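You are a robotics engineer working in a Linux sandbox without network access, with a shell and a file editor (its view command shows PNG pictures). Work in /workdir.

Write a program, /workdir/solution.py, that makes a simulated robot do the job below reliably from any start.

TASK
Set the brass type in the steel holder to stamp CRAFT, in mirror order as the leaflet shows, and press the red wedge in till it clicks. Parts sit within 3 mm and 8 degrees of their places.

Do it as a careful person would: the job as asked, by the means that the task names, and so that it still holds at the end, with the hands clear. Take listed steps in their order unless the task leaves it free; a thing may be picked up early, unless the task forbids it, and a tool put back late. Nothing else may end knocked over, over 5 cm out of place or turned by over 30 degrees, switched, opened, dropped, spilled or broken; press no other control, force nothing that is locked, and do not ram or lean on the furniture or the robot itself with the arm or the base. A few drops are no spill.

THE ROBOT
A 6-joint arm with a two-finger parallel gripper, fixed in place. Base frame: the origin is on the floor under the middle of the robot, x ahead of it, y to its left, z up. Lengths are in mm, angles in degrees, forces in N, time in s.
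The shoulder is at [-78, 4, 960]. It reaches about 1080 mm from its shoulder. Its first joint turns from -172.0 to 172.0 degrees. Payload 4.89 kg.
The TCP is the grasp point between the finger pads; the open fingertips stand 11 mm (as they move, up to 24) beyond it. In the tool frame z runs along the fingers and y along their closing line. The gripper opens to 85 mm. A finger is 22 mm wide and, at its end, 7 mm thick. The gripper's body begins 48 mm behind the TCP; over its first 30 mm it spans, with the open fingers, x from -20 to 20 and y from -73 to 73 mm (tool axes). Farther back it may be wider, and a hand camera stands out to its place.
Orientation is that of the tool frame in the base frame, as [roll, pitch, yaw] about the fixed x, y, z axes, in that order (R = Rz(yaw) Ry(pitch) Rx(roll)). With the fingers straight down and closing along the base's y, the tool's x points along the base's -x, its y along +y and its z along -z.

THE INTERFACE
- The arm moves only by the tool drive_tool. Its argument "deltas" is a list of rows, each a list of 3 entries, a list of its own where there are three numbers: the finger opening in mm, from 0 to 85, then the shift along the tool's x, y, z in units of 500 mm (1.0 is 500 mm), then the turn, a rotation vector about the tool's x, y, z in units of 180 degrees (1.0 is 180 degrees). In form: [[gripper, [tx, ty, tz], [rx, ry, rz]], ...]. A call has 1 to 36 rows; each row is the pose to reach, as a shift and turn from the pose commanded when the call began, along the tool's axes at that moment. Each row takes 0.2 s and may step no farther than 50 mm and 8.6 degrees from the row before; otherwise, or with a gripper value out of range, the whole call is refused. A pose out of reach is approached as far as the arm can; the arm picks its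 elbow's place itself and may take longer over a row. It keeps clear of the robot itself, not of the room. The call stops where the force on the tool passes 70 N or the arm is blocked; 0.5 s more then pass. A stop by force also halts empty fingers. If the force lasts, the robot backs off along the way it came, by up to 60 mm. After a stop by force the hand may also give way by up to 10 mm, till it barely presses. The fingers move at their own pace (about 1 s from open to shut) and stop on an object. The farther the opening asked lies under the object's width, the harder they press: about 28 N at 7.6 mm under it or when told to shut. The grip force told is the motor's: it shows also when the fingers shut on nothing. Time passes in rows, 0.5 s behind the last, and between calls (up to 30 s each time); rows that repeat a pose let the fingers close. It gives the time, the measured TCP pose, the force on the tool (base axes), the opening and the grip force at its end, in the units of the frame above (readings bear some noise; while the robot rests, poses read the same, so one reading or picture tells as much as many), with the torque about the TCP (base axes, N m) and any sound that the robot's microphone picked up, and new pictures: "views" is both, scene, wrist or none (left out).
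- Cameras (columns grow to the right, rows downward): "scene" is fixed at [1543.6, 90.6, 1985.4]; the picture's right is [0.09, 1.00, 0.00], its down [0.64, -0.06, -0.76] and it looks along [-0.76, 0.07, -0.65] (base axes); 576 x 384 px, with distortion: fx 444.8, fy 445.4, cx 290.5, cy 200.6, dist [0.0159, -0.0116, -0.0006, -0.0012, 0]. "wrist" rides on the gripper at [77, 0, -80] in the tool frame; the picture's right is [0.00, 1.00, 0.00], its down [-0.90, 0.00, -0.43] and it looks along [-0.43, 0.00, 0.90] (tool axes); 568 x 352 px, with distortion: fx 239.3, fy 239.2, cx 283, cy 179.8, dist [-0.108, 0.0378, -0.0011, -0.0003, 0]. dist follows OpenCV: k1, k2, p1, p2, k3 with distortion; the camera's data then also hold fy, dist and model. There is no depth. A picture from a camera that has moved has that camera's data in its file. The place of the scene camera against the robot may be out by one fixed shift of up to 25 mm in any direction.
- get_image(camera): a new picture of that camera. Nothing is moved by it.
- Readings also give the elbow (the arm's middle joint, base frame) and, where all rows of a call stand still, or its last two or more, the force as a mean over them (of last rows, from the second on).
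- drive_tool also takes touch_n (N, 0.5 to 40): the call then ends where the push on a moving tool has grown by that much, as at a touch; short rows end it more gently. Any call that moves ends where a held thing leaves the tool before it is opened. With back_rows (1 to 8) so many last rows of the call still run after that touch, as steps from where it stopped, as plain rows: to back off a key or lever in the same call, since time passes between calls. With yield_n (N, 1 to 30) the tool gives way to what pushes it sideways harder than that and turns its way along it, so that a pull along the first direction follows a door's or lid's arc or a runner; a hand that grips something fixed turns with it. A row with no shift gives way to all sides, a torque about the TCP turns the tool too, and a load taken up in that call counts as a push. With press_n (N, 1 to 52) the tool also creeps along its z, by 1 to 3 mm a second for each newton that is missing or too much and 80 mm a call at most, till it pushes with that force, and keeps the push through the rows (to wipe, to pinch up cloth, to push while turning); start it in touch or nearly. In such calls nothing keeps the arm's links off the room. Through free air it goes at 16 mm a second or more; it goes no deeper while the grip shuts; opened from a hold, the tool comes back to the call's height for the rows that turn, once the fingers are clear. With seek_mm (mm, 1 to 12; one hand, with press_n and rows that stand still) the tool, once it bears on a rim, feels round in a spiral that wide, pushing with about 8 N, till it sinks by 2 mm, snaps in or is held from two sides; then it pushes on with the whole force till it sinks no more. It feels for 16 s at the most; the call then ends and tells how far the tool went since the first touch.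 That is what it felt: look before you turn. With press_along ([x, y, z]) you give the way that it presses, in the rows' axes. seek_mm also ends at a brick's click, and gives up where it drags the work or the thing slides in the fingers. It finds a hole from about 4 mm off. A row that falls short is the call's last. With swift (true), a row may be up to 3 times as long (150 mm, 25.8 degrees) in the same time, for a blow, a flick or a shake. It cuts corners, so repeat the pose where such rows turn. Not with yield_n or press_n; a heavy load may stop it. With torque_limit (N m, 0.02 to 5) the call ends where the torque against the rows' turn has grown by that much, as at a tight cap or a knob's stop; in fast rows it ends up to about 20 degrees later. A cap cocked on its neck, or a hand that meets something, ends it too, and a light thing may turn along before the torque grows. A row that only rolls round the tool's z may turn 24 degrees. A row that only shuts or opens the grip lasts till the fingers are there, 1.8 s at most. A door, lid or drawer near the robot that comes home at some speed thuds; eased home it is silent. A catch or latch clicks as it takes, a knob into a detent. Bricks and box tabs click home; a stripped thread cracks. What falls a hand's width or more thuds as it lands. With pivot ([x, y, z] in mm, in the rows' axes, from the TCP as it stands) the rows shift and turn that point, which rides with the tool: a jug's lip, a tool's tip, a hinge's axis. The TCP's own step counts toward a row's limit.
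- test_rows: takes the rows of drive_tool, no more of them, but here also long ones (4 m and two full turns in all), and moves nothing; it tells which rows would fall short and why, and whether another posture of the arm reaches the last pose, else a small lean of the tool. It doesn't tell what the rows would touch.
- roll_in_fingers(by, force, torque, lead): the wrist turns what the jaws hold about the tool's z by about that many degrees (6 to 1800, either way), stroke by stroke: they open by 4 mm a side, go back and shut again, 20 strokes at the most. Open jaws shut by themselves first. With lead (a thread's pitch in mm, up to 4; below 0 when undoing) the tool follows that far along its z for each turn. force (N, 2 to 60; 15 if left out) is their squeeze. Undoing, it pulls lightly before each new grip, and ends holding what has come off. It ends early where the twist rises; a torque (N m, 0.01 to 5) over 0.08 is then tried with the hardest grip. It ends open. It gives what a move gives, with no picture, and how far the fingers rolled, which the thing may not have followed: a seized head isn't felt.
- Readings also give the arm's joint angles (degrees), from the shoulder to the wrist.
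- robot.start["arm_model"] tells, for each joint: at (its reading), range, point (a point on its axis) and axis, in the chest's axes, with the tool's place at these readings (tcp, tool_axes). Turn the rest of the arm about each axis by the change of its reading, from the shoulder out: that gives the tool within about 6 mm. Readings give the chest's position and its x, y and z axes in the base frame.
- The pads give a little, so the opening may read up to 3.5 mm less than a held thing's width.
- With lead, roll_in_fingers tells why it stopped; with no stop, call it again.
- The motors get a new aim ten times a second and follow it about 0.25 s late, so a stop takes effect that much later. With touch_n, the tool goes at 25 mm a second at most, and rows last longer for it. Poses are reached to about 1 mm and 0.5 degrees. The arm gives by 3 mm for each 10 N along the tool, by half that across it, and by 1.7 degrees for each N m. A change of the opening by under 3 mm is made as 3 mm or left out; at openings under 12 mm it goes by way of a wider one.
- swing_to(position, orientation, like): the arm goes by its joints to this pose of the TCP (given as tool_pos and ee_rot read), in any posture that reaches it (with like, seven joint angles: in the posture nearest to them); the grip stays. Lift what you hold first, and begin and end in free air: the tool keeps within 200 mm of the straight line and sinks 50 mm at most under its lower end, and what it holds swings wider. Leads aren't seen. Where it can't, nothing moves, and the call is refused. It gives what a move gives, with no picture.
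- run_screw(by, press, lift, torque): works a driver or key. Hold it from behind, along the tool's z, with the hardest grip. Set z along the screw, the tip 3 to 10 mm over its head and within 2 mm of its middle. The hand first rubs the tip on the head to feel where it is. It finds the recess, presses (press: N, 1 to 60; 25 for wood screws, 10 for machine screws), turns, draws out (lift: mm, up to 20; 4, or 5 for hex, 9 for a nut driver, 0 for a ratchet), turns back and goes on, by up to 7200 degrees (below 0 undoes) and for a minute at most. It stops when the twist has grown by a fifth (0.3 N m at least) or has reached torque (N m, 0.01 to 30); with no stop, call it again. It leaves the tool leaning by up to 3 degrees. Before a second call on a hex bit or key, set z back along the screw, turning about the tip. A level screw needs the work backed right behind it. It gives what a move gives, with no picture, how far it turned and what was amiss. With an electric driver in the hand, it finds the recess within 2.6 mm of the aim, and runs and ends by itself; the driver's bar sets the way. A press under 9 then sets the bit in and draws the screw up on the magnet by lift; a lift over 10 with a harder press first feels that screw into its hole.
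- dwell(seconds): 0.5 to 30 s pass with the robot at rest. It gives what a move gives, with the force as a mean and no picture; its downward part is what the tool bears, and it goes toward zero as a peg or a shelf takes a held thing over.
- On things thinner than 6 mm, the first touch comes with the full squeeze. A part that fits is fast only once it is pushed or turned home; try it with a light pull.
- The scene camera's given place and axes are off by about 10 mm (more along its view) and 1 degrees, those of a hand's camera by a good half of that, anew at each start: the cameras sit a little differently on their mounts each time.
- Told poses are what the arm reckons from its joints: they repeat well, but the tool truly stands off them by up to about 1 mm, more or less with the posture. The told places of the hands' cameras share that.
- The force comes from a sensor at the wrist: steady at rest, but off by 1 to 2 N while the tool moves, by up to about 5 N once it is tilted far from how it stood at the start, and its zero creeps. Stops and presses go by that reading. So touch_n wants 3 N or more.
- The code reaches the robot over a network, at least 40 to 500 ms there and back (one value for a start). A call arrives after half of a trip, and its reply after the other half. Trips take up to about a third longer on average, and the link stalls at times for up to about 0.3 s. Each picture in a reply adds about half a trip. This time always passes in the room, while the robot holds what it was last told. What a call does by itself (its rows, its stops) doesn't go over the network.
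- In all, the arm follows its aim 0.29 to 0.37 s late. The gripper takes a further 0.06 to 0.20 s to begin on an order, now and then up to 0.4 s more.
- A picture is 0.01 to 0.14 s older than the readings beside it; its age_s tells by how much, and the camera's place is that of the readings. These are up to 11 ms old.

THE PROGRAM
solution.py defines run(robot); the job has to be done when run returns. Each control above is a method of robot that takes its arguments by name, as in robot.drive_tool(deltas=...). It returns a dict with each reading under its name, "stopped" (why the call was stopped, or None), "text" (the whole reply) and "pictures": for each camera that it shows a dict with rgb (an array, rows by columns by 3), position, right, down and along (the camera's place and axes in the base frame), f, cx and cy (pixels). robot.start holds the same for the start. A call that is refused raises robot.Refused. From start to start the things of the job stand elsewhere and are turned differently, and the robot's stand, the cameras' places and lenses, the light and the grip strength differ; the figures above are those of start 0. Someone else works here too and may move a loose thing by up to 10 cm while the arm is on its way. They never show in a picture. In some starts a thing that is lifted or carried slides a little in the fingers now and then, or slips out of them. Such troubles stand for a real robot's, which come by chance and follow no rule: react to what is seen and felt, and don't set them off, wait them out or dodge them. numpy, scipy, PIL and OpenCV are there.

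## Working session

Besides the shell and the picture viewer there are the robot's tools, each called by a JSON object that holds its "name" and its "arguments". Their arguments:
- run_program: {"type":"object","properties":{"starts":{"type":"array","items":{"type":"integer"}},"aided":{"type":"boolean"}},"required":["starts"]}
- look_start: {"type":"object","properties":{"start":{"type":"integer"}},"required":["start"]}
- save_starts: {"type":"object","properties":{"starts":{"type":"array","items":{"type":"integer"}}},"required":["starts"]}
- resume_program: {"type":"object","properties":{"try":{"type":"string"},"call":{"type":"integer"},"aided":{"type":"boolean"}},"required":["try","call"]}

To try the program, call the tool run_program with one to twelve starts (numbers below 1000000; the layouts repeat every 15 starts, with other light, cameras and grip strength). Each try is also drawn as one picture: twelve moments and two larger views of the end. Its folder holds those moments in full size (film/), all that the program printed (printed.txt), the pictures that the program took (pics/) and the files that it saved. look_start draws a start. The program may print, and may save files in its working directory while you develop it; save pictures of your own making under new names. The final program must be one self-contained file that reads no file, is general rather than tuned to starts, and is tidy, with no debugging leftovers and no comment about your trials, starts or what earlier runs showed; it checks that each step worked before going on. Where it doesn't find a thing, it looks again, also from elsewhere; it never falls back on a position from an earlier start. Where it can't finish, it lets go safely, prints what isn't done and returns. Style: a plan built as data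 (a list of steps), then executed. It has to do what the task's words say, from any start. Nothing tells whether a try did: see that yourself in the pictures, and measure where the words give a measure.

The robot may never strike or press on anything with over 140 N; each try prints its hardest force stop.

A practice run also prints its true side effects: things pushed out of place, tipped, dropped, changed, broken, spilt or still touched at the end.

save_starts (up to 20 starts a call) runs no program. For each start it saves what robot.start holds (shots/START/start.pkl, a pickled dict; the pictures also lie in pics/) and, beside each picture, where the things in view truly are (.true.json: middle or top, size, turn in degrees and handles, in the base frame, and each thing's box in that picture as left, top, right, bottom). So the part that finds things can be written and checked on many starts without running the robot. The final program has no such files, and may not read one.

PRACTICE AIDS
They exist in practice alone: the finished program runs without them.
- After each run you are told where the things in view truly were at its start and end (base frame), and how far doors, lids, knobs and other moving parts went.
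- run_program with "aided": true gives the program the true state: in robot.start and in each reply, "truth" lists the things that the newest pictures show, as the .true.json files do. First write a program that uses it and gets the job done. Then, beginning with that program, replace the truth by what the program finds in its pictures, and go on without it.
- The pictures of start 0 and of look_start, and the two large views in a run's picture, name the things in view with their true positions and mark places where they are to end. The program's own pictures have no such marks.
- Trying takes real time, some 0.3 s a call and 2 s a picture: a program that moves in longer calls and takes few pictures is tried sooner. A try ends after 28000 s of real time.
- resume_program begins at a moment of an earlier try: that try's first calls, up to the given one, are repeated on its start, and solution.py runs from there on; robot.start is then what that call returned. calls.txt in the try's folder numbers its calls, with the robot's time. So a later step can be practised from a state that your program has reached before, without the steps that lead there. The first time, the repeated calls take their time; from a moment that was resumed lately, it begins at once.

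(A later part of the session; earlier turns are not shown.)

```bash
cd /workdir; ls runs/* runs/002_start0/*; cut -c1-420 runs/002_start0/printed.txt; cat runs/002_start0/calls.txt | head -20
```

```text
runs/002_start0/calls.txt
runs/002_start0/film.png
runs/002_start0/log.pkl
runs/002_start0/printed.txt
runs/002_start0/solution.py

runs/002_start0:
calls.txt
film
film.png
log.pkl
pics
printed.txt
solution.py

runs/002_start0/film:
00_0s.png
01_6s.png
02_12s.png
03_12s.png
04_17s.png
05_22s.png
06_27s.png
07_33s.png
08_41s.png
09_41s.png
10_48s.png
11_48s.png

runs/002_start0/pics:
000_scene.json
000_scene.png
000_wrist.json
000_wrist.png
002_wrist.json
002_wrist.png
005_wrist.json
005_wrist.png
007_wrist.json
007_wrist.png
009_wrist.json
009_wrist.png
013_wrist.json
013_wrist.png
016_wrist.json
016_wrist.png
018_wrist.json
018_wrist.png
021_wrist.json
021_wrist.png
025_wrist.json
025_wrist.png
027_wrist.json
027_wrist.png
029_wrist.json
029_wrist.png
032_wrist.json
032_wrist.png
034_wrist.json
034_wrist.png
036_wrist.json
036_wrist.png
039_wrist.json
039_wrist.png
041_wrist.json
041_wrist.png
044_wrist.json
044_wrist.png
[{'name': 'type holder', 'centre': [551.0, 744.0, 752.0], 'size': [131.0, 60.0, 24.0], 'yaw': -71.0, 'tilt': 0, 'foot_top_z': [740.0, 764.0]}, {'name': 'letter c type', 'centre': [367.0, 589.0, 752.0], 'size': [18.0, 22.0, 23.0], 'yaw': -153.0, 'tilt': 0, 'foot_top_z': [740.0, 763.0]}, {'name': 'letter r type', 'centre': [268.0, 589.0, 752.0], 'size': [19.0, 22.0, 23.0], 'yaw': -178.0, 'tilt': 0, 'foot_top_z': [740.0
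go [ 380.  700. 1050.] -> t: 3.3 | tool_pos: [380.1, 699.6, 1050.2] | ee_rot: [179.9, 0.0, 180.0] | ft_force: [-0.3, -0.1, -0.2] | mean force: [0.19, 0.22, -0.07] | wrist_torque: [0.02, -0.07, 0.01] | finger_gap: 85.1 | finger_force: 0.0 | joint angles: [55.4, 38.6, 0.0, 51.4, 90.1, 90.0, 55.4] | elbow: [204.9, 221.9, 1292.0] | joints allow a turn about the tool's z of: [120.0, -230.0] | chest position: [0.1, -0.2, 9
dict_keys(['stopped', 'text', 'taken', 'truth', 'pictures']) taken
go [ 600.   885.8 1041.6] -> t: 5.8 | tool_pos: [504.1, 803.7, 1044.4] | ee_rot: [175.7, 11.6, -129.8] | ft_force: [-0.4, 0.3, -0.5] | wrist_torque: [-0.01, -0.08, 0.02] | finger_gap: 85.1 | finger_force: 0.1 | joint angles: [51.6, 66.0, 0.0, 5.0, 82.7, 85.9, 1.3] | elbow: [295.8, 309.0, 1133.0] | out of reach, approached as far as the arm can: row 7 (row 7: joint 3 at its end (1 is at the shoulder); short by 6.0 mm 
go [500.  942.9 985.5] -> t: 6.9 | tool_pos: [498.9, 811.4, 1038.7] | ee_rot: [175.7, 11.8, -129.8] | ft_force: [-0.4, 0.0, -0.6] | wrist_torque: [0.04, -0.09, 0.0] | finger_gap: 85.1 | finger_force: 0.0 | joint angles: [52.2, 68.3, 0.0, 1.1, 81.4, 86.1, 1.9] | elbow: [297.0, 316.0, 1117.1] | out of reach, approached as far as the arm can: row 1 (row 1: joint 3 at its end (1 is at the shoulder); short by 33.0 mm and 
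go [700.  942.9 985.5] -> t: 9.2 | tool_pos: [654.6, 685.8, 1024.8] | ee_rot: [175.9, 12.0, -129.6] | ft_force: [-0.7, 0.4, -0.2] | mean force: [-0.09, 0.19, -0.45] | wrist_torque: [-0.03, -0.13, -0.03] | finger_gap: 85.1 | finger_force: 0.2 | joint angles: [38.9, 58.4, 0.0, 22.9, 92.2, 83.6, -11.3] | elbow: [337.9, 232.9, 1183.1] | joints allow a turn about the tool's z of: [180.0, -160.0] | chest position: [0.1, -0
go [500. 700. 950.] -> t: 11.7 | tool_pos: [344.3, 620.0, 1038.3] | ee_rot: [176.1, -7.8, -128.4] | ft_force: [0.4, 0.0, -0.2] | wrist_torque: [0.02, 0.06, 0.01] | finger_gap: 85.1 | finger_force: 0.1 | joint angles: [52.6, 29.4, 0.0, 66.4, 88.1, 85.9, 1.0] | elbow: [181.1, 170.1, 1330.0] | joints allow a turn about the tool's z of: [170.0, -170.0] | chest position: [0.1, -0.2, 959.9] | chest axes: [[1.0, 0.0001, 0.0
go [558.8 746.7 828.5] -> t: 14.6 | tool_pos: [402.2, 612.2, 907.3] | ee_rot: [-173.8, -6.3, 160.2] | ft_force: [0.2, 0.1, 0.3] | mean force: [0.35, 0.24, 0.08] | wrist_torque: [-0.01, 0.02, 0.02] | finger_gap: 85.1 | finger_force: 0.2 | joint angles: [48.5, 36.7, 0.0, 74.2, 102.8, 86.4, 67.8] | elbow: [223.0, 195.0, 1301.2] | joints allow a turn about the tool's z of: [100.0, -240.0] | chest position: [0.1, -0.2, 95
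go [583.9 755.3 809. ] -> t: 16.7 | tool_pos: [424.2, 602.0, 885.2] | ee_rot: [-172.7, -31.3, 156.8] | ft_force: [0.6, -0.1, 0.8] | mean force: [0.16, -0.12, 0.88] | wrist_torque: [0.02, 0.02, 0.03] | finger_gap: 85.1 | finger_force: 0.0 | joint angles: [39.7, 43.2, 0.0, 67.9, 88.8, 66.4, 56.0] | elbow: [280.1, 190.8, 1270.0] | joints allow a turn about the tool's z of: [120.0, -230.0] | chest position: [0.1, -0.2, 9
go [548.3 751.8 828.5] -> t: 20.4 | tool_pos: [397.2, 622.1, 907.1] | ee_rot: [173.5, -6.2, -109.3] | ft_force: [0.6, -0.1, -0.2] | mean force: [0.56, -0.11, -0.26] | wrist_torque: [0.01, 0.06, 0.01] | finger_gap: 85.1 | finger_force: 0.1 | joint angles: [49.3, 37.5, 0.0, 72.9, 102.3, 86.2, -21.3] | elbow: [223.8, 201.2, 1297.1] | joints allow a turn about the tool's z of: [190.0, -150.0] | chest position: [0.1, -0.2
go [551.7 741.8 820.8] -> t: 22.1 | tool_pos: [392.8, 612.0, 901.1] | ee_rot: [173.5, 8.9, -110.9] | ft_force: [-0.1, 0.4, 0.1] | mean force: [-0.04, 0.66, -0.01] | wrist_torque: [-0.06, -0.04, -0.01] | finger_gap: 85.1 | finger_force: 0.0 | joint angles: [47.1, 30.1, 0.0, 90.4, 126.3, 80.7, -22.1] | elbow: [200.0, 160.9, 1328.0] | joints allow a turn about the tool's z of: [190.0, -150.0] | chest position: [0.1, -0.
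go [551.7 741.8 880.8] -> t: 25.4 | tool_pos: [400.7, 615.5, 960.4] | ee_rot: [-173.8, -6.6, 160.9] | ft_force: [0.4, 0.3, -0.1] | wrist_torque: [-0.04, 0.05, 0.01] | finger_gap: 85.1 | finger_force: 0.1 | joint angles: [48.7, 34.8, 0.0, 69.2, 95.8, 86.3, 67.3] | elbow: [215.2, 187.1, 1309.0] | joints allow a turn about the tool's z of: [100.0, -240.0] | chest position: [0.1, -0.2, 959.9] | chest axes: [[1.0, 0.0, 0.
go [425.8 795.9 784. ] -> t: 27.3 | tool_pos: [323.0, 731.0, 866.0] | ee_rot: [-172.8, -31.2, 157.9] | ft_force: [0.6, -0.5, 0.5] | mean force: [0.24, 0.4, 0.63] | wrist_torque: [0.07, 0.03, -0.03] | finger_gap: 85.1 | finger_force: 0.1 | joint angles: [51.8, 51.6, 0.0, 56.7, 91.0, 62.7, 67.6] | elbow: [260.0, 266.1, 1224.0] | joints allow a turn about the tool's z of: [100.0, -240.0] | chest position: [0.1, -0.2, 95
go [399.8 600.9 788. ] -> t: 29.6 | tool_pos: [182.8, 595.3, 899.1] | ee_rot: [-172.8, -31.2, 158.0] | ft_force: [0.7, 0.1, 0.5] | mean force: [0.24, -0.49, 0.46] | wrist_torque: [0.0, 0.05, 0.02] | finger_gap: 85.1 | finger_force: 0.1 | joint angles: [54.3, 26.1, 0.0, 96.3, 106.3, 62.0, 70.3] | elbow: [162.8, 155.9, 1341.9] | joints allow a turn about the tool's z of: [100.0, -240.0] | chest position: [0.1, -0.2, 95
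go [300.8 600.9 788. ] -> t: 31.5 | tool_pos: [106.5, 657.7, 906.4] | ee_rot: [-172.8, -31.2, 158.0] | ft_force: [0.8, -0.4, 0.2] | mean force: [0.57, 0.45, 0.34] | wrist_torque: [0.06, 0.08, -0.03] | finger_gap: 85.1 | finger_force: 0.0 | joint angles: [63.2, 29.9, 0.0, 90.4, 109.0, 59.9, 80.1] | elbow: [149.1, 192.0, 1329.0] | joints allow a turn about the tool's z of: [90.0, -250.0] | chest position: [0.1, -0.2, 9
go [368.8 699.9 788. ] -> t: 33.4 | tool_pos: [220.4, 692.1, 887.3] | ee_rot: [-172.7, -31.2, 157.9] | ft_force: [0.4, -0.1, 0.6] | mean force: [0.94, -0.05, 0.72] | wrist_torque: [0.01, 0.0, 0.0] | finger_gap: 85.1 | finger_force: 0.0 | joint angles: [56.4, 39.4, 0.0, 76.2, 100.7, 61.4, 72.6] | elbow: [204.1, 229.1, 1288.0] | joints allow a turn about the tool's z of: [100.0, -240.0] | chest position: [0.1, -0.2, 95
go [480.8 636.9 788. ] -> t: 35.3 | tool_pos: [267.9, 573.1, 888.2] | ee_rot: [-172.8, -31.2, 158.0] | ft_force: [0.6, 0.1, 0.6] | mean force: [0.78, -0.62, 0.49] | wrist_torque: [-0.01, 0.03, 0.01] | finger_gap: 85.1 | finger_force: 0.1 | joint angles: [46.9, 28.9, 0.0, 92.7, 102.0, 64.2, 62.4] | elbow: [195.1, 155.2, 1332.0] | joints allow a turn about the tool's z of: [110.0, -230.0] | chest position: [0.1, -0.2, 
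go [405.8 863.9 788. ] -> t: 37.8 | tool_pos: [349.6, 796.2, 862.2] | ee_rot: [-172.7, -31.2, 157.9] | ft_force: [0.5, 0.0, 0.7] | mean force: [0.63, 0.36, 1.18] | wrist_torque: [0.01, 0.0, 0.01] | finger_gap: 85.1 | finger_force: 0.0 | joint angles: [53.1, 65.4, 0.0, 30.6, 79.3, 62.3, 69.0] | elbow: [285.9, 313.1, 1137.0] | joints allow a turn about the tool's z of: [100.0, -240.0] | chest position: [0.1, -0.2, 959.
go [393. 784. 778.] -> t: 40.5 | tool_pos: [289.2, 741.6, 864.2] | ee_rot: [-171.1, -0.2, 114.5] | ft_force: [0.3, 0.2, -0.1] | mean force: [0.59, -0.09, -0.28] | wrist_torque: [-0.04, 0.04, 0.0] | finger_gap: 85.1 | finger_force: 0.1 | joint angles: [61.1, 48.6, 0.0, 60.0, 101.6, 84.5, 126.3] | elbow: [208.0, 282.9, 1241.1] | joints allow a turn about the tool's z of: [40.0, -300.0] | chest position: [0.1, -0.2, 959
go [393. 784. 778.] -> t: 44.2 | tool_pos: [289.2, 741.7, 864.2] | ee_rot: [-179.9, -8.9, -155.6] | ft_force: [0.5, 0.3, 0.3] | mean force: [0.39, 0.31, 0.24] | wrist_torque: [-0.06, 0.05, 0.01] | finger_gap: 85.1 | finger_force: 0.1 | joint angles: [61.2, 48.7, 0.0, 59.8, 101.4, 84.7, 36.5] | elbow: [208.0, 282.8, 1240.0] | joints allow a turn about the tool's z of: [130.0, -210.0] | chest position: [0.1, -0.2, 959.
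go [393. 784. 778.] -> t: 47.9 | tool_pos: [289.1, 741.8, 864.3] | ee_rot: [170.9, 0.0, -65.6] | ft_force: [0.3, 0.0, 0.2] | mean force: [0.33, 0.13, 0.29] | wrist_torque: [-0.02, 0.04, 0.01] | finger_gap: 85.1 | finger_force: 0.0 | joint angles: [61.2, 48.8, 0.0, 59.6, 101.1, 84.6, -53.6] | elbow: [207.9, 284.0, 1239.9] | joints allow a turn about the tool's z of: [220.0, -120.0] | chest position: [0.1, -0.2, 959.9]
1 3.3 s drive_tool
2 3.4 s get_image
3 5.8 s drive_tool
4 5.9 s get_image
5 6.9 s drive_tool
6 7.0 s get_image
7 9.2 s drive_tool
8 9.3 s get_image
9 11.7 s drive_tool
10 14.6 s drive_tool
11 14.7 s get_image
12 16.7 s drive_tool
13 16.8 s get_image
14 20.4 s drive_tool
15 20.5 s get_image
16 22.1 s drive_tool
17 22.2 s get_image
18 25.4 s drive_tool
19 27.3 s drive_tool
20 27.4 s get_image
```

View /workdir/runs/002_start0/film.png

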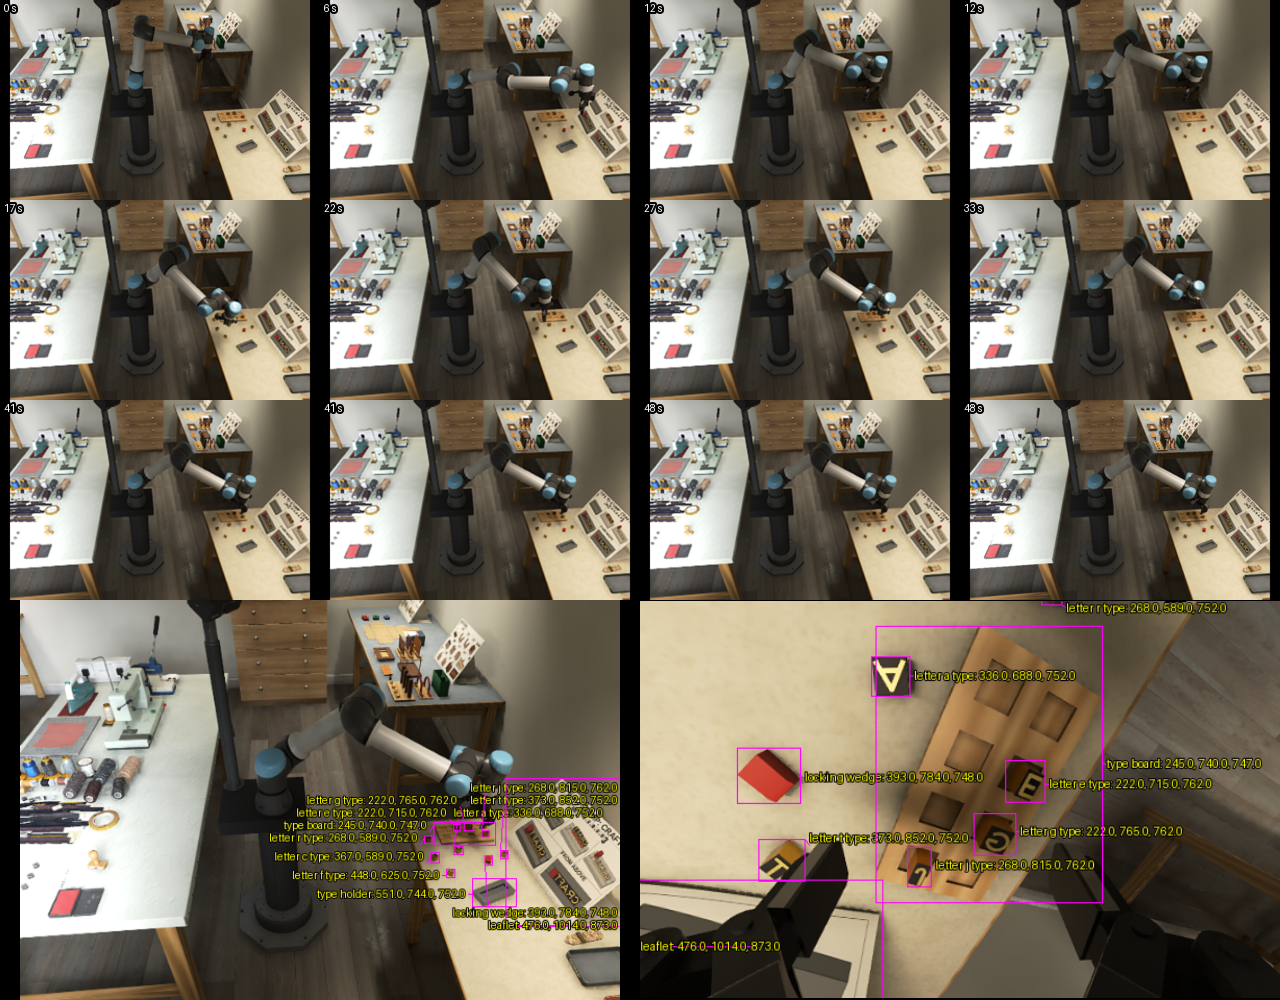

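```bash
cd /workdir; cat > dev/mont.py <<'EOF'
import sys,cv2,numpy as np
def montage(ims,out,cols=2,scale=1,labels=None):
    ims=[cv2.resize(i,None,fx=scale,fy=scale,interpolation=cv2.INTER_CUBIC) for i in ims]
    H=max(i.shape[0] for i in ims); W=max(i.shape[1] for i in ims); rows=(len(ims)+cols-1)//cols
    M=np.zeros((rows*(H+2),cols*(W+2),3),np.uint8)
    for k,i in enumerate(ims):
        if i.ndim==2: i=cv2.cvtColor(i,cv2.COLOR_GRAY2BGR)
        y,x=(k//cols)*(H+2),(k%cols)*(W+2); M[y:y+i.shape[0],x:x+i.shape[1]]=i
        if labels: cv2.putText(M,str(labels[k]),(x+3,y+13),0,0.45,(0,255,0),1)
    cv2.imwrite(out,M)
if __name__=='__main__':
    out,cols,scale=sys.argv[1],int(sys.argv[2]),float(sys.argv[3])
    montage([cv2.imread(f) for f in sys.argv[4:]],out,cols,scale,[f.split('/')[-1] for f in sys.argv[4:]])
EOF
python3 dev/mont.py pics/m.png 2 1.5 runs/002_start0/pics/0{02,05,07,09}_wrist.png
python3 -c "
import pickle,numpy as np
for s in range(15):
    d=pickle.load(open(f'shots/{s}/start.pkl','rb')); m=d['arm_model']; P=np.array(m['point'])
    print(s,P[0],np.linalg.norm(P[1]-P[0]).round(1),np.linalg.norm(P[3]-P[2]).round(1),np.linalg.norm(P[4]-P[3]).round(1),np.linalg.norm(P[5]-P[4]).round(1),np.linalg.norm(P[6]-P[5]).round(1),m['range'])
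"
```

```text
0 [60.  0.  0.] 138.0 444.7 392.1 126.9 141.4 [[-170.0, 170.0], [-95.0, 112.0], [0.0, 0.0], [2.0, 164.0], [-66.0, 273.0], [-170.0, 170.0], [-175.0, 175.0]]
1 [60.  0.  0.] 138.0 444.7 392.0 127.0 141.4 [[-170.0, 170.0], [-95.0, 112.0], [0.0, 0.0], [2.0, 164.0], [-66.0, 273.0], [-170.0, 170.0], [-175.0, 175.0]]
2 [60.  0.  0.] 138.0 444.8 391.9 127.0 141.4 [[-170.0, 170.0], [-95.0, 112.0], [0.0, 0.0], [2.0, 164.0], [-66.0, 273.0], [-170.0, 170.0], [-175.0, 175.0]]
3 [60.  0.  0.] 138.0 444.7 392.1 127.0 141.5 [[-170.0, 170.0], [-95.0, 112.0], [0.0, 0.0], [2.0, 164.0], [-66.0, 273.0], [-170.0, 170.0], [-175.0, 175.0]]
4 [60.  0.  0.] 138.0 444.8 392.1 127.0 141.4 [[-170.0, 170.0], [-95.0, 112.0], [0.0, 0.0], [2.0, 164.0], [-66.0, 273.0], [-170.0, 170.0], [-175.0, 175.0]]
5 [60.  0.  0.] 138.0 444.7 392.0 127.1 141.4 [[-170.0, 170.0], [-95.0, 112.0], [0.0, 0.0], [2.0, 164.0], [-66.0, 273.0], [-170.0, 170.0], [-175.0, 175.0]]
6 [60.  0.  0.] 138.1 444.8 392.0 127.0 141.5 [[-170.0, 170.0], [-95.0, 112.0], [0.0, 0.0], [2.0, 164.0], [-66.0, 273.0], [-170.0, 170.0], [-175.0, 175.0]]
7 [60.  0.  0.] 138.0 444.7 392.0 127.0 141.4 [[-170.0, 170.0], [-95.0, 112.0], [0.0, 0.0], [2.0, 164.0], [-66.0, 273.0], [-170.0, 170.0], [-175.0, 175.0]]
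8 [60.  0.  0.] 137.9 444.7 391.9 127.0 141.4 [[-170.0, 170.0], [-95.0, 112.0], [0.0, 0.0], [2.0, 164.0], [-66.0, 273.0], [-170.0, 170.0], [-175.0, 175.0]]
9 [60.  0.  0.] 138.0 444.8 392.0 126.9 141.4 [[-170.0, 170.0], [-95.0, 112.0], [0.0, 0.0], [2.0, 164.0], [-66.0, 273.0], [-170.0, 170.0], [-175.0, 175.0]]
10 [60.  0.  0.] 138.0 444.7 392.0 127.1 141.4 [[-170.0, 170.0], [-95.0, 112.0], [0.0, 0.0], [2.0, 164.0], [-66.0, 273.0], [-170.0, 170.0], [-175.0, 175.0]]
11 [60.  0.  0.] 138.0 444.7 392.1 127.0 141.4 [[-170.0, 170.0], [-95.0, 112.0], [0.0, 0.0], [2.0, 164.0], [-66.0, 273.0], [-170.0, 170.0], [-175.0, 175.0]]
12 [60.  0.  0.] 138.0 444.7 392.0 127.0 141.4 [[-170.0, 170.0], [-95.0, 112.0], [0.0, 0.0], [2.0, 164.0], [-66.0, 273.0], [-170.0, 170.0], [-175.0, 175.0]]
13 [60.  0.  0.] 138.0 444.7 392.1 127.1 141.4 [[-170.0, 170.0], [-95.0, 112.0], [0.0, 0.0], [2.0, 164.0], [-66.0, 273.0], [-170.0, 170.0], [-175.0, 175.0]]
14 [60.  0.  0.] 138.0 444.7 391.9 127.0 141.4 [[-170.0, 170.0], [-95.0, 112.0], [0.0, 0.0], [2.0, 164.0], [-66.0, 273.0], [-170.0, 170.0], [-175.0, 175.0]]
```

View /workdir/pics/m.png

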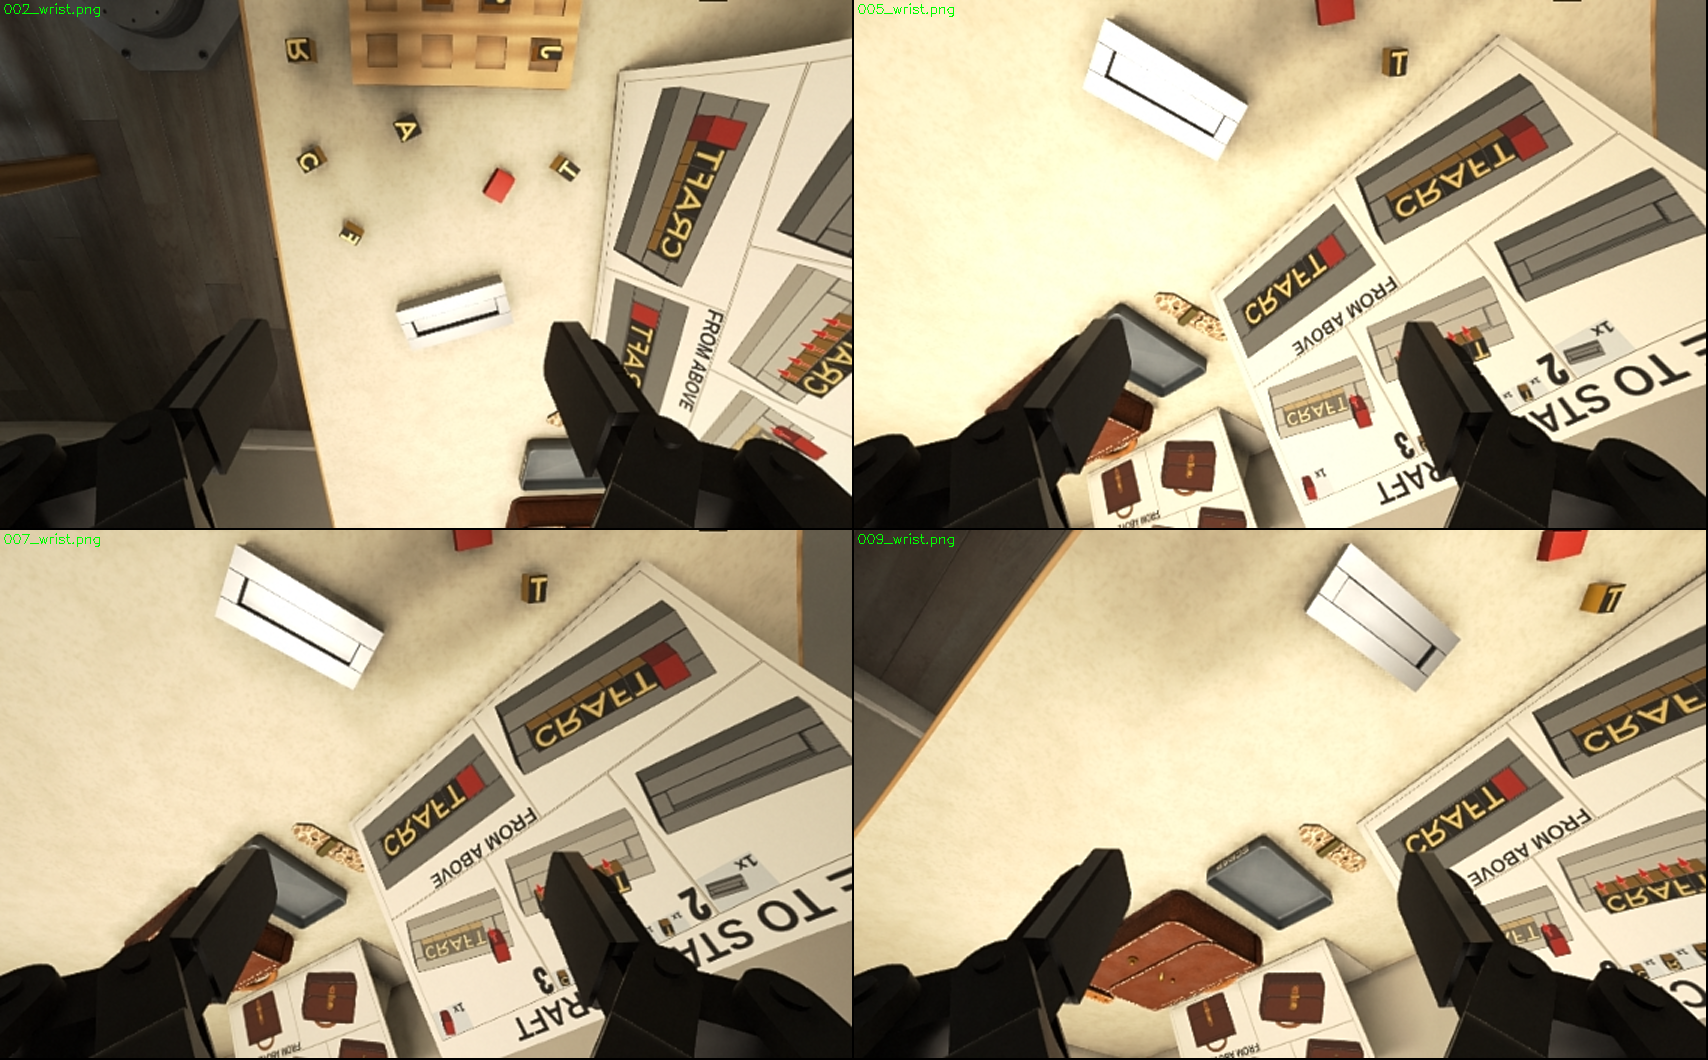

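```bash
cd /workdir && cat > dev/mini.py <<'EOF'
import numpy as np, pickle, cv2
from scipy.spatial.transform import Rotation as Rot
def rot_of(r): return Rot.from_euler('xyz', r['ee_rot'], degrees=True).as_matrix()
def Rz(a): return Rot.from_euler('z', a, degrees=True).as_matrix()
def Ry(a): return Rot.from_euler('y', a, degrees=True).as_matrix()
def Rx(a): return Rot.from_euler('x', a, degrees=True).as_matrix()
def down(yaw, lean=0): return Rz(yaw) @ np.diag([1.,-1,-1]) @ Ry(lean)
CAM=np.array([77.,0,-80]); ALONG=np.array([-0.43,0,0.903])
class Kin:
    def __init__(s,start):
        m=start['arm_model']; idx=[0,1,3,4,5,6]; s.idx=idx
        s.at=np.array(m['at'])[idx]; s.rng=np.array(m['range'])[idx]
        o=np.array(start['chest position']); s.pt=np.array(m['point'])[idx]+o; s.ax=np.array(m['axis'])[idx]
        s.ax/=np.linalg.norm(s.ax,axis=1)[:,None]
        s.tcp=np.array(m['tcp'])+o; s.R0=Rot.from_matrix(np.array(m['tool_axes']).T).as_matrix()
    def fk(s,q):
        R=np.eye(3); t=np.zeros(3); A=[];P=[]
        Rs=Rot.from_rotvec(s.ax*np.radians(q-s.at)[:,None]).as_matrix()
        for i in range(6):
            A.append(R@s.ax[i]); P.append(R@s.pt[i]+t)
            t=t+R@(s.pt[i]-Rs[i]@s.pt[i]); R=R@Rs[i]
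        p=R@s.tcp+t; A=np.array(A);P=np.array(P)
        return p,R@s.R0,np.vstack([np.cross(A,p-P).T,A.T*200])
    def ik(s,p,R,q):
        q=np.array(q,float)
        for it in range(60):
            p0,R0,J=s.fk(q); e=np.r_[p-p0,Rot.from_matrix(R@R0.T).as_rotvec()*200]
            if np.linalg.norm(e)<0.05: break
            dq=np.degrees(np.linalg.solve(J.T@J+25*np.eye(6),J.T@e)); dq*=min(1,20/np.abs(dq).max()); q=q+dq
            q[2]=max(q[2],8)
        return q,np.linalg.norm(e)
class Arm:
    def __init__(s, robot):
        s.r=robot; s.last=robot.start; s.p=np.array(s.last['tool_pos'],float); s.R=rot_of(s.last); s.g=85.; s.n=0; s.log=[]; s.k=Kin(robot.start)
    def q(s): return np.array(s.last['joint angles'])[s.k.idx]
    def go(s,p=None,R=None,g=None,step=45,views=None,hold=0,**kw):
        p=s.p if p is None else np.array(p,float); R=s.R if R is None else R; g=s.g if g is None else g
        q,e=s.k.ik(p,R,s.q())
        if e>1 or abs(q[5])>172: print('UNREACH',p,q,e); return None
        d=s.R.T@(p-s.p); w=Rot.from_matrix(s.R.T@R).as_rotvec(degrees=True)
        n=int(max(1,np.ceil(np.linalg.norm(d)/step),np.ceil(np.linalg.norm(w)/8)))
        rows=[[float(g),list(d*k/n/500),list(w*k/n/180)] for k in list(range(1,n+1))+[n]*hold]
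        if views: kw['views']=views
        o=s.r.drive_tool(deltas=rows,**kw); s.last=o; s.g=g
        if o['stopped'] or 'out of reach' in o['text']: s.p=np.array(o['tool_pos'],float); s.R=rot_of(o)
        else: s.p=p; s.R=R
        txt=[l for l in o['text'].split('\n') if not l.startswith(('chest','elbow','joints allow'))]
        print('go',np.round(p,1),np.round(q),'->',' | '.join(txt), '| STOP',o['stopped'])
        return o
    def snap(s,name):
        o=s.r.get_image(camera='wrist')
        s.log.append((name,o,s.last))
        pickle.dump(s.log,open('log.pkl','wb'))
        return o
    def view(s,target,yaw,lean,dist,name):
        R=down(yaw,lean); p=np.array(target)-R@(CAM+ALONG*dist)
        if s.go(p,R,hold=2): return s.snap(name)
EOF
cat dev/mini.py > solution.py; cat >> solution.py <<'EOF'
def run(robot):
    a=Arm(robot)
    T={t['name']:t for t in robot.start['truth']}
    a.go([350,650,1000],down(200),hold=2)
    a.view([476,1014,873],275,-35,330,'leaf')
    a.view([400,1030,920],275,-35,220,'leaf2')
    a.view([570,1040,920],275,-35,220,'leaf3')
    a.view([400,990,830],275,-30,220,'leaf4')
    h=T['type holder']; c=np.array(h['centre'])+[0,0,12]
    a.go([480,700,900],down(250))
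    a.view(c,h['yaw']-90,0,150,'holder_a')
    a.view(c,h['yaw']-90,-15,140,'holder_b')
    a.view(c,h['yaw'],0,150,'holder_c')
    a.view(c,h['yaw'],-15,150,'holder_d')
    a.go(a.p+[0,0,30],down(200))
    a.view(c,h['yaw']-180,0,150,'holder_e')
    a.go(a.p+[-30,-30,60],down(200))
    for n in ['locking wedge','letter c type','letter r type','letter a type','letter f type','letter t type']:
        t=T[n]; c=np.array(t['centre'])+[0,0,11]
        a.view(c,200,0,135,n)
    t=T['locking wedge']; c=np.array(t['centre'])
    a.go(c+[0,0,30],down(t['yaw']),hold=2); a.snap('w1')
    a.go(c+[0,0,30],down(t['yaw']+90),hold=2); a.snap('w2')
    a.go(c+[0,0,30],down(t['yaw']+180),hold=2); a.snap('w3')
EOF
```

```text
(no output)
```

{"name": "run_program", "arguments": {"starts": [0], "aided": true}}

```text
start 0: the program ran to its end; ended at 55 s after 38 calls; force stops 0; side effects: none; picture: runs/003_start0/film.png
truly, at the start (base frame, mm): type holder middle [551.0, 744.0, 752.0], turned -71.0 degrees; letter c type middle [367.0, 589.0, 752.0], turned -153.0 degrees; letter r type middle [268.0, 589.0, 752.0], turned -178.0 degrees; letter a type middle [336.0, 688.0, 752.0], turned 26.0 degrees; letter f type middle [448.0, 625.0, 752.0], turned -33.0 degrees; letter t type middle [373.0, 852.0, 752.0], turned 147.0 degrees; locking wedge middle [393.0, 784.0, 748.0], turned 153.0 degrees; letter e type middle [222.0, 715.0, 762.0], turned 0.0 degrees
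truly, at the end (base frame, mm): type holder middle [551.0, 744.0, 752.0], turned -71.0 degrees; letter c type middle [367.0, 589.0, 752.0], turned -153.0 degrees; letter r type middle [268.0, 589.0, 752.0], turned -178.0 degrees; letter a type middle [336.0, 688.0, 752.0], turned 26.0 degrees; letter f type middle [448.0, 625.0, 752.0], turned -33.0 degrees; letter t type middle [373.0, 852.0, 752.0], turned 147.0 degrees; locking wedge middle [393.0, 784.0, 748.0], turned 153.0 degrees; letter j type middle [268.0, 815.0, 762.0], turned 0.0 degrees; type board middle [245.0, 740.0, 747.0], turned 0.0 degrees; letter g type middle [222.0, 765.0, 762.0], turned -180.0 degrees; leaflet middle [476.0, 1014.0, 873.0], turned 7.0 degrees; cracked strap middle [744.0, 964.0, 746.0], turned 8.0 degrees
que: [-0.1, -0.02, 0.01] | finger_gap: 85.1 | finger_force: 0.0 | joint angles: [50.0, 37.9, 0.0, 91.5, 129.4, 90.0, 30.2] | STOP None
go [285.8 595.5 804.9] [ 57.  34.  99. 133.  90.  37.] -> t: 38.2 | tool_pos: [285.7, 595.2, 805.1] | ee_rot: [179.9, 0.0, -160.3] | ft_force: [0.3, 0.3, 0.0] | mean force: [-0.26, 0.29, -0.27] | wrist_torque: [-0.04, 0.02, 0.01] | finger_gap: 85.1 | finger_force: 0.0 | joint angles: [57.1, 33.5, 0.0, 99.4, 133.0, 90.0, 37.3] | STOP None
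go [353.8 694.5 804.9] [ 57.  47.  75. 122.  90.  37.] -> t: 40.0 | tool_pos: [353.8, 694.6, 805.1] | ee_rot: [179.9, 0.0, -160.3] | ft_force: [-0.1, -0.1, 0.1] | mean force: [0.25, 0.58, 0.02] | wrist_torque: [0.02, -0.03, 0.01] | finger_gap: 85.1 | finger_force: 0.0 | joint angles: [56.8, 46.5, 0.0, 75.2, 121.7, 90.0, 37.1] | STOP None
go [465.8 631.5 804.9] [ 47.  46.  76. 122.  90.  27.] -> t: 41.9 | tool_pos: [465.7, 631.4, 804.9] | ee_rot: [179.9, 0.0, -160.3] | ft_force: [-0.4, 0.2, -0.5] | mean force: [0.35, 0.11, -0.21] | wrist_torque: [-0.03, -0.07, 0.01] | finger_gap: 85.1 | finger_force: 0.1 | joint angles: [47.0, 46.1, 0.0, 76.0, 122.1, 89.9, 27.2] | STOP None
go [390.8 858.5 804.9] [61. 80.  8. 88. 90. 41.] -> t: 44.5 | tool_pos: [390.9, 858.5, 804.8] | ee_rot: [179.9, 0.0, -160.3] | ft_force: [0.3, 0.3, 0.0] | mean force: [-0.23, -0.03, 0.65] | wrist_torque: [-0.03, 0.01, 0.0] | finger_gap: 85.1 | finger_force: 0.0 | joint angles: [60.5, 79.7, 0.0, 8.7, 88.5, 90.0, 40.8] | STOP None
go [393. 784. 778.] [ 58.  62.  49. 111.  90.  85.] -> t: 47.0 | tool_pos: [393.0, 783.9, 777.8] | ee_rot: [180.0, 0.0, 153.0] | ft_force: [-0.3, 0.3, -0.1] | mean force: [-0.14, 0.12, -0.32] | wrist_torque: [-0.04, -0.06, 0.01] | finger_gap: 85.1 | finger_force: 0.2 | joint angles: [57.9, 61.9, 0.0, 49.0, 110.9, 90.0, 84.9] | STOP None
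go [393. 784. 778.] [ 58.  62.  49. 111.  90.  -5.] -> t: 50.7 | tool_pos: [392.8, 783.9, 777.8] | ee_rot: [179.9, 0.1, -117.1] | ft_force: [0.0, 0.3, -0.1] | mean force: [-0.01, 0.36, -0.03] | wrist_torque: [-0.03, 0.0, 0.02] | finger_gap: 85.1 | finger_force: 0.1 | joint angles: [57.9, 61.9, 0.0, 49.1, 111.1, 89.9, -5.0] | STOP None
go [393. 784. 778.] [ 58.  62.  49. 111.  90. -95.] -> t: 54.4 | tool_pos: [392.8, 784.3, 777.7] | ee_rot: [179.9, 0.1, -27.0] | ft_force: [0.2, 0.3, -0.4] | mean force: [0.1, 0.41, -0.24] | wrist_torque: [-0.04, 0.0, -0.01] | finger_gap: 85.1 | finger_force: 0.2 | joint angles: [57.9, 62.0, 0.0, 48.8, 110.7, 89.9, -95.0] | STOP None
```

```bash
cd /workdir; grep -n UNREACH runs/003_start0/printed.txt; python3 -c "
import pickle,sys,cv2,numpy as np
sys.path.insert(0,'dev')
from mont import montage
L=pickle.load(open('runs/003_start0/log.pkl','rb'))
print([l[0] for l in L])
im=lambda l:l[1]['pictures']['wrist']['rgb'][...,::-1]
montage([im(l)[::-1,::-1] for l in L if l[0].startswith('leaf')],'pics/m1.png',2,1.7)
montage([im(l) for l in L if l[0].startswith('holder')],'pics/m2.png',2,1.7,[l[0] for l in L if l[0].startswith('holder')])
R=[l for l in L if not l[0].startswith(('holder','leaf'))]
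montage([im(l)[70:290,170:400] for l in R],'pics/m3.png',3,2.5,[l[0] for l in R])
"
```

```text
4:UNREACH [ 577.18840136  957.83619646 1007.1056363 ] [ 49.25408991  90.69968142   8.          76.88820351  65.73080901
['leaf', 'leaf2', 'leaf4', 'holder_a', 'holder_b', 'holder_c', 'holder_d', 'holder_e', 'locking wedge', 'letter c type', 'letter r type', 'letter a type', 'letter f type', 'letter t type', 'w1', 'w2', 'w3']
```

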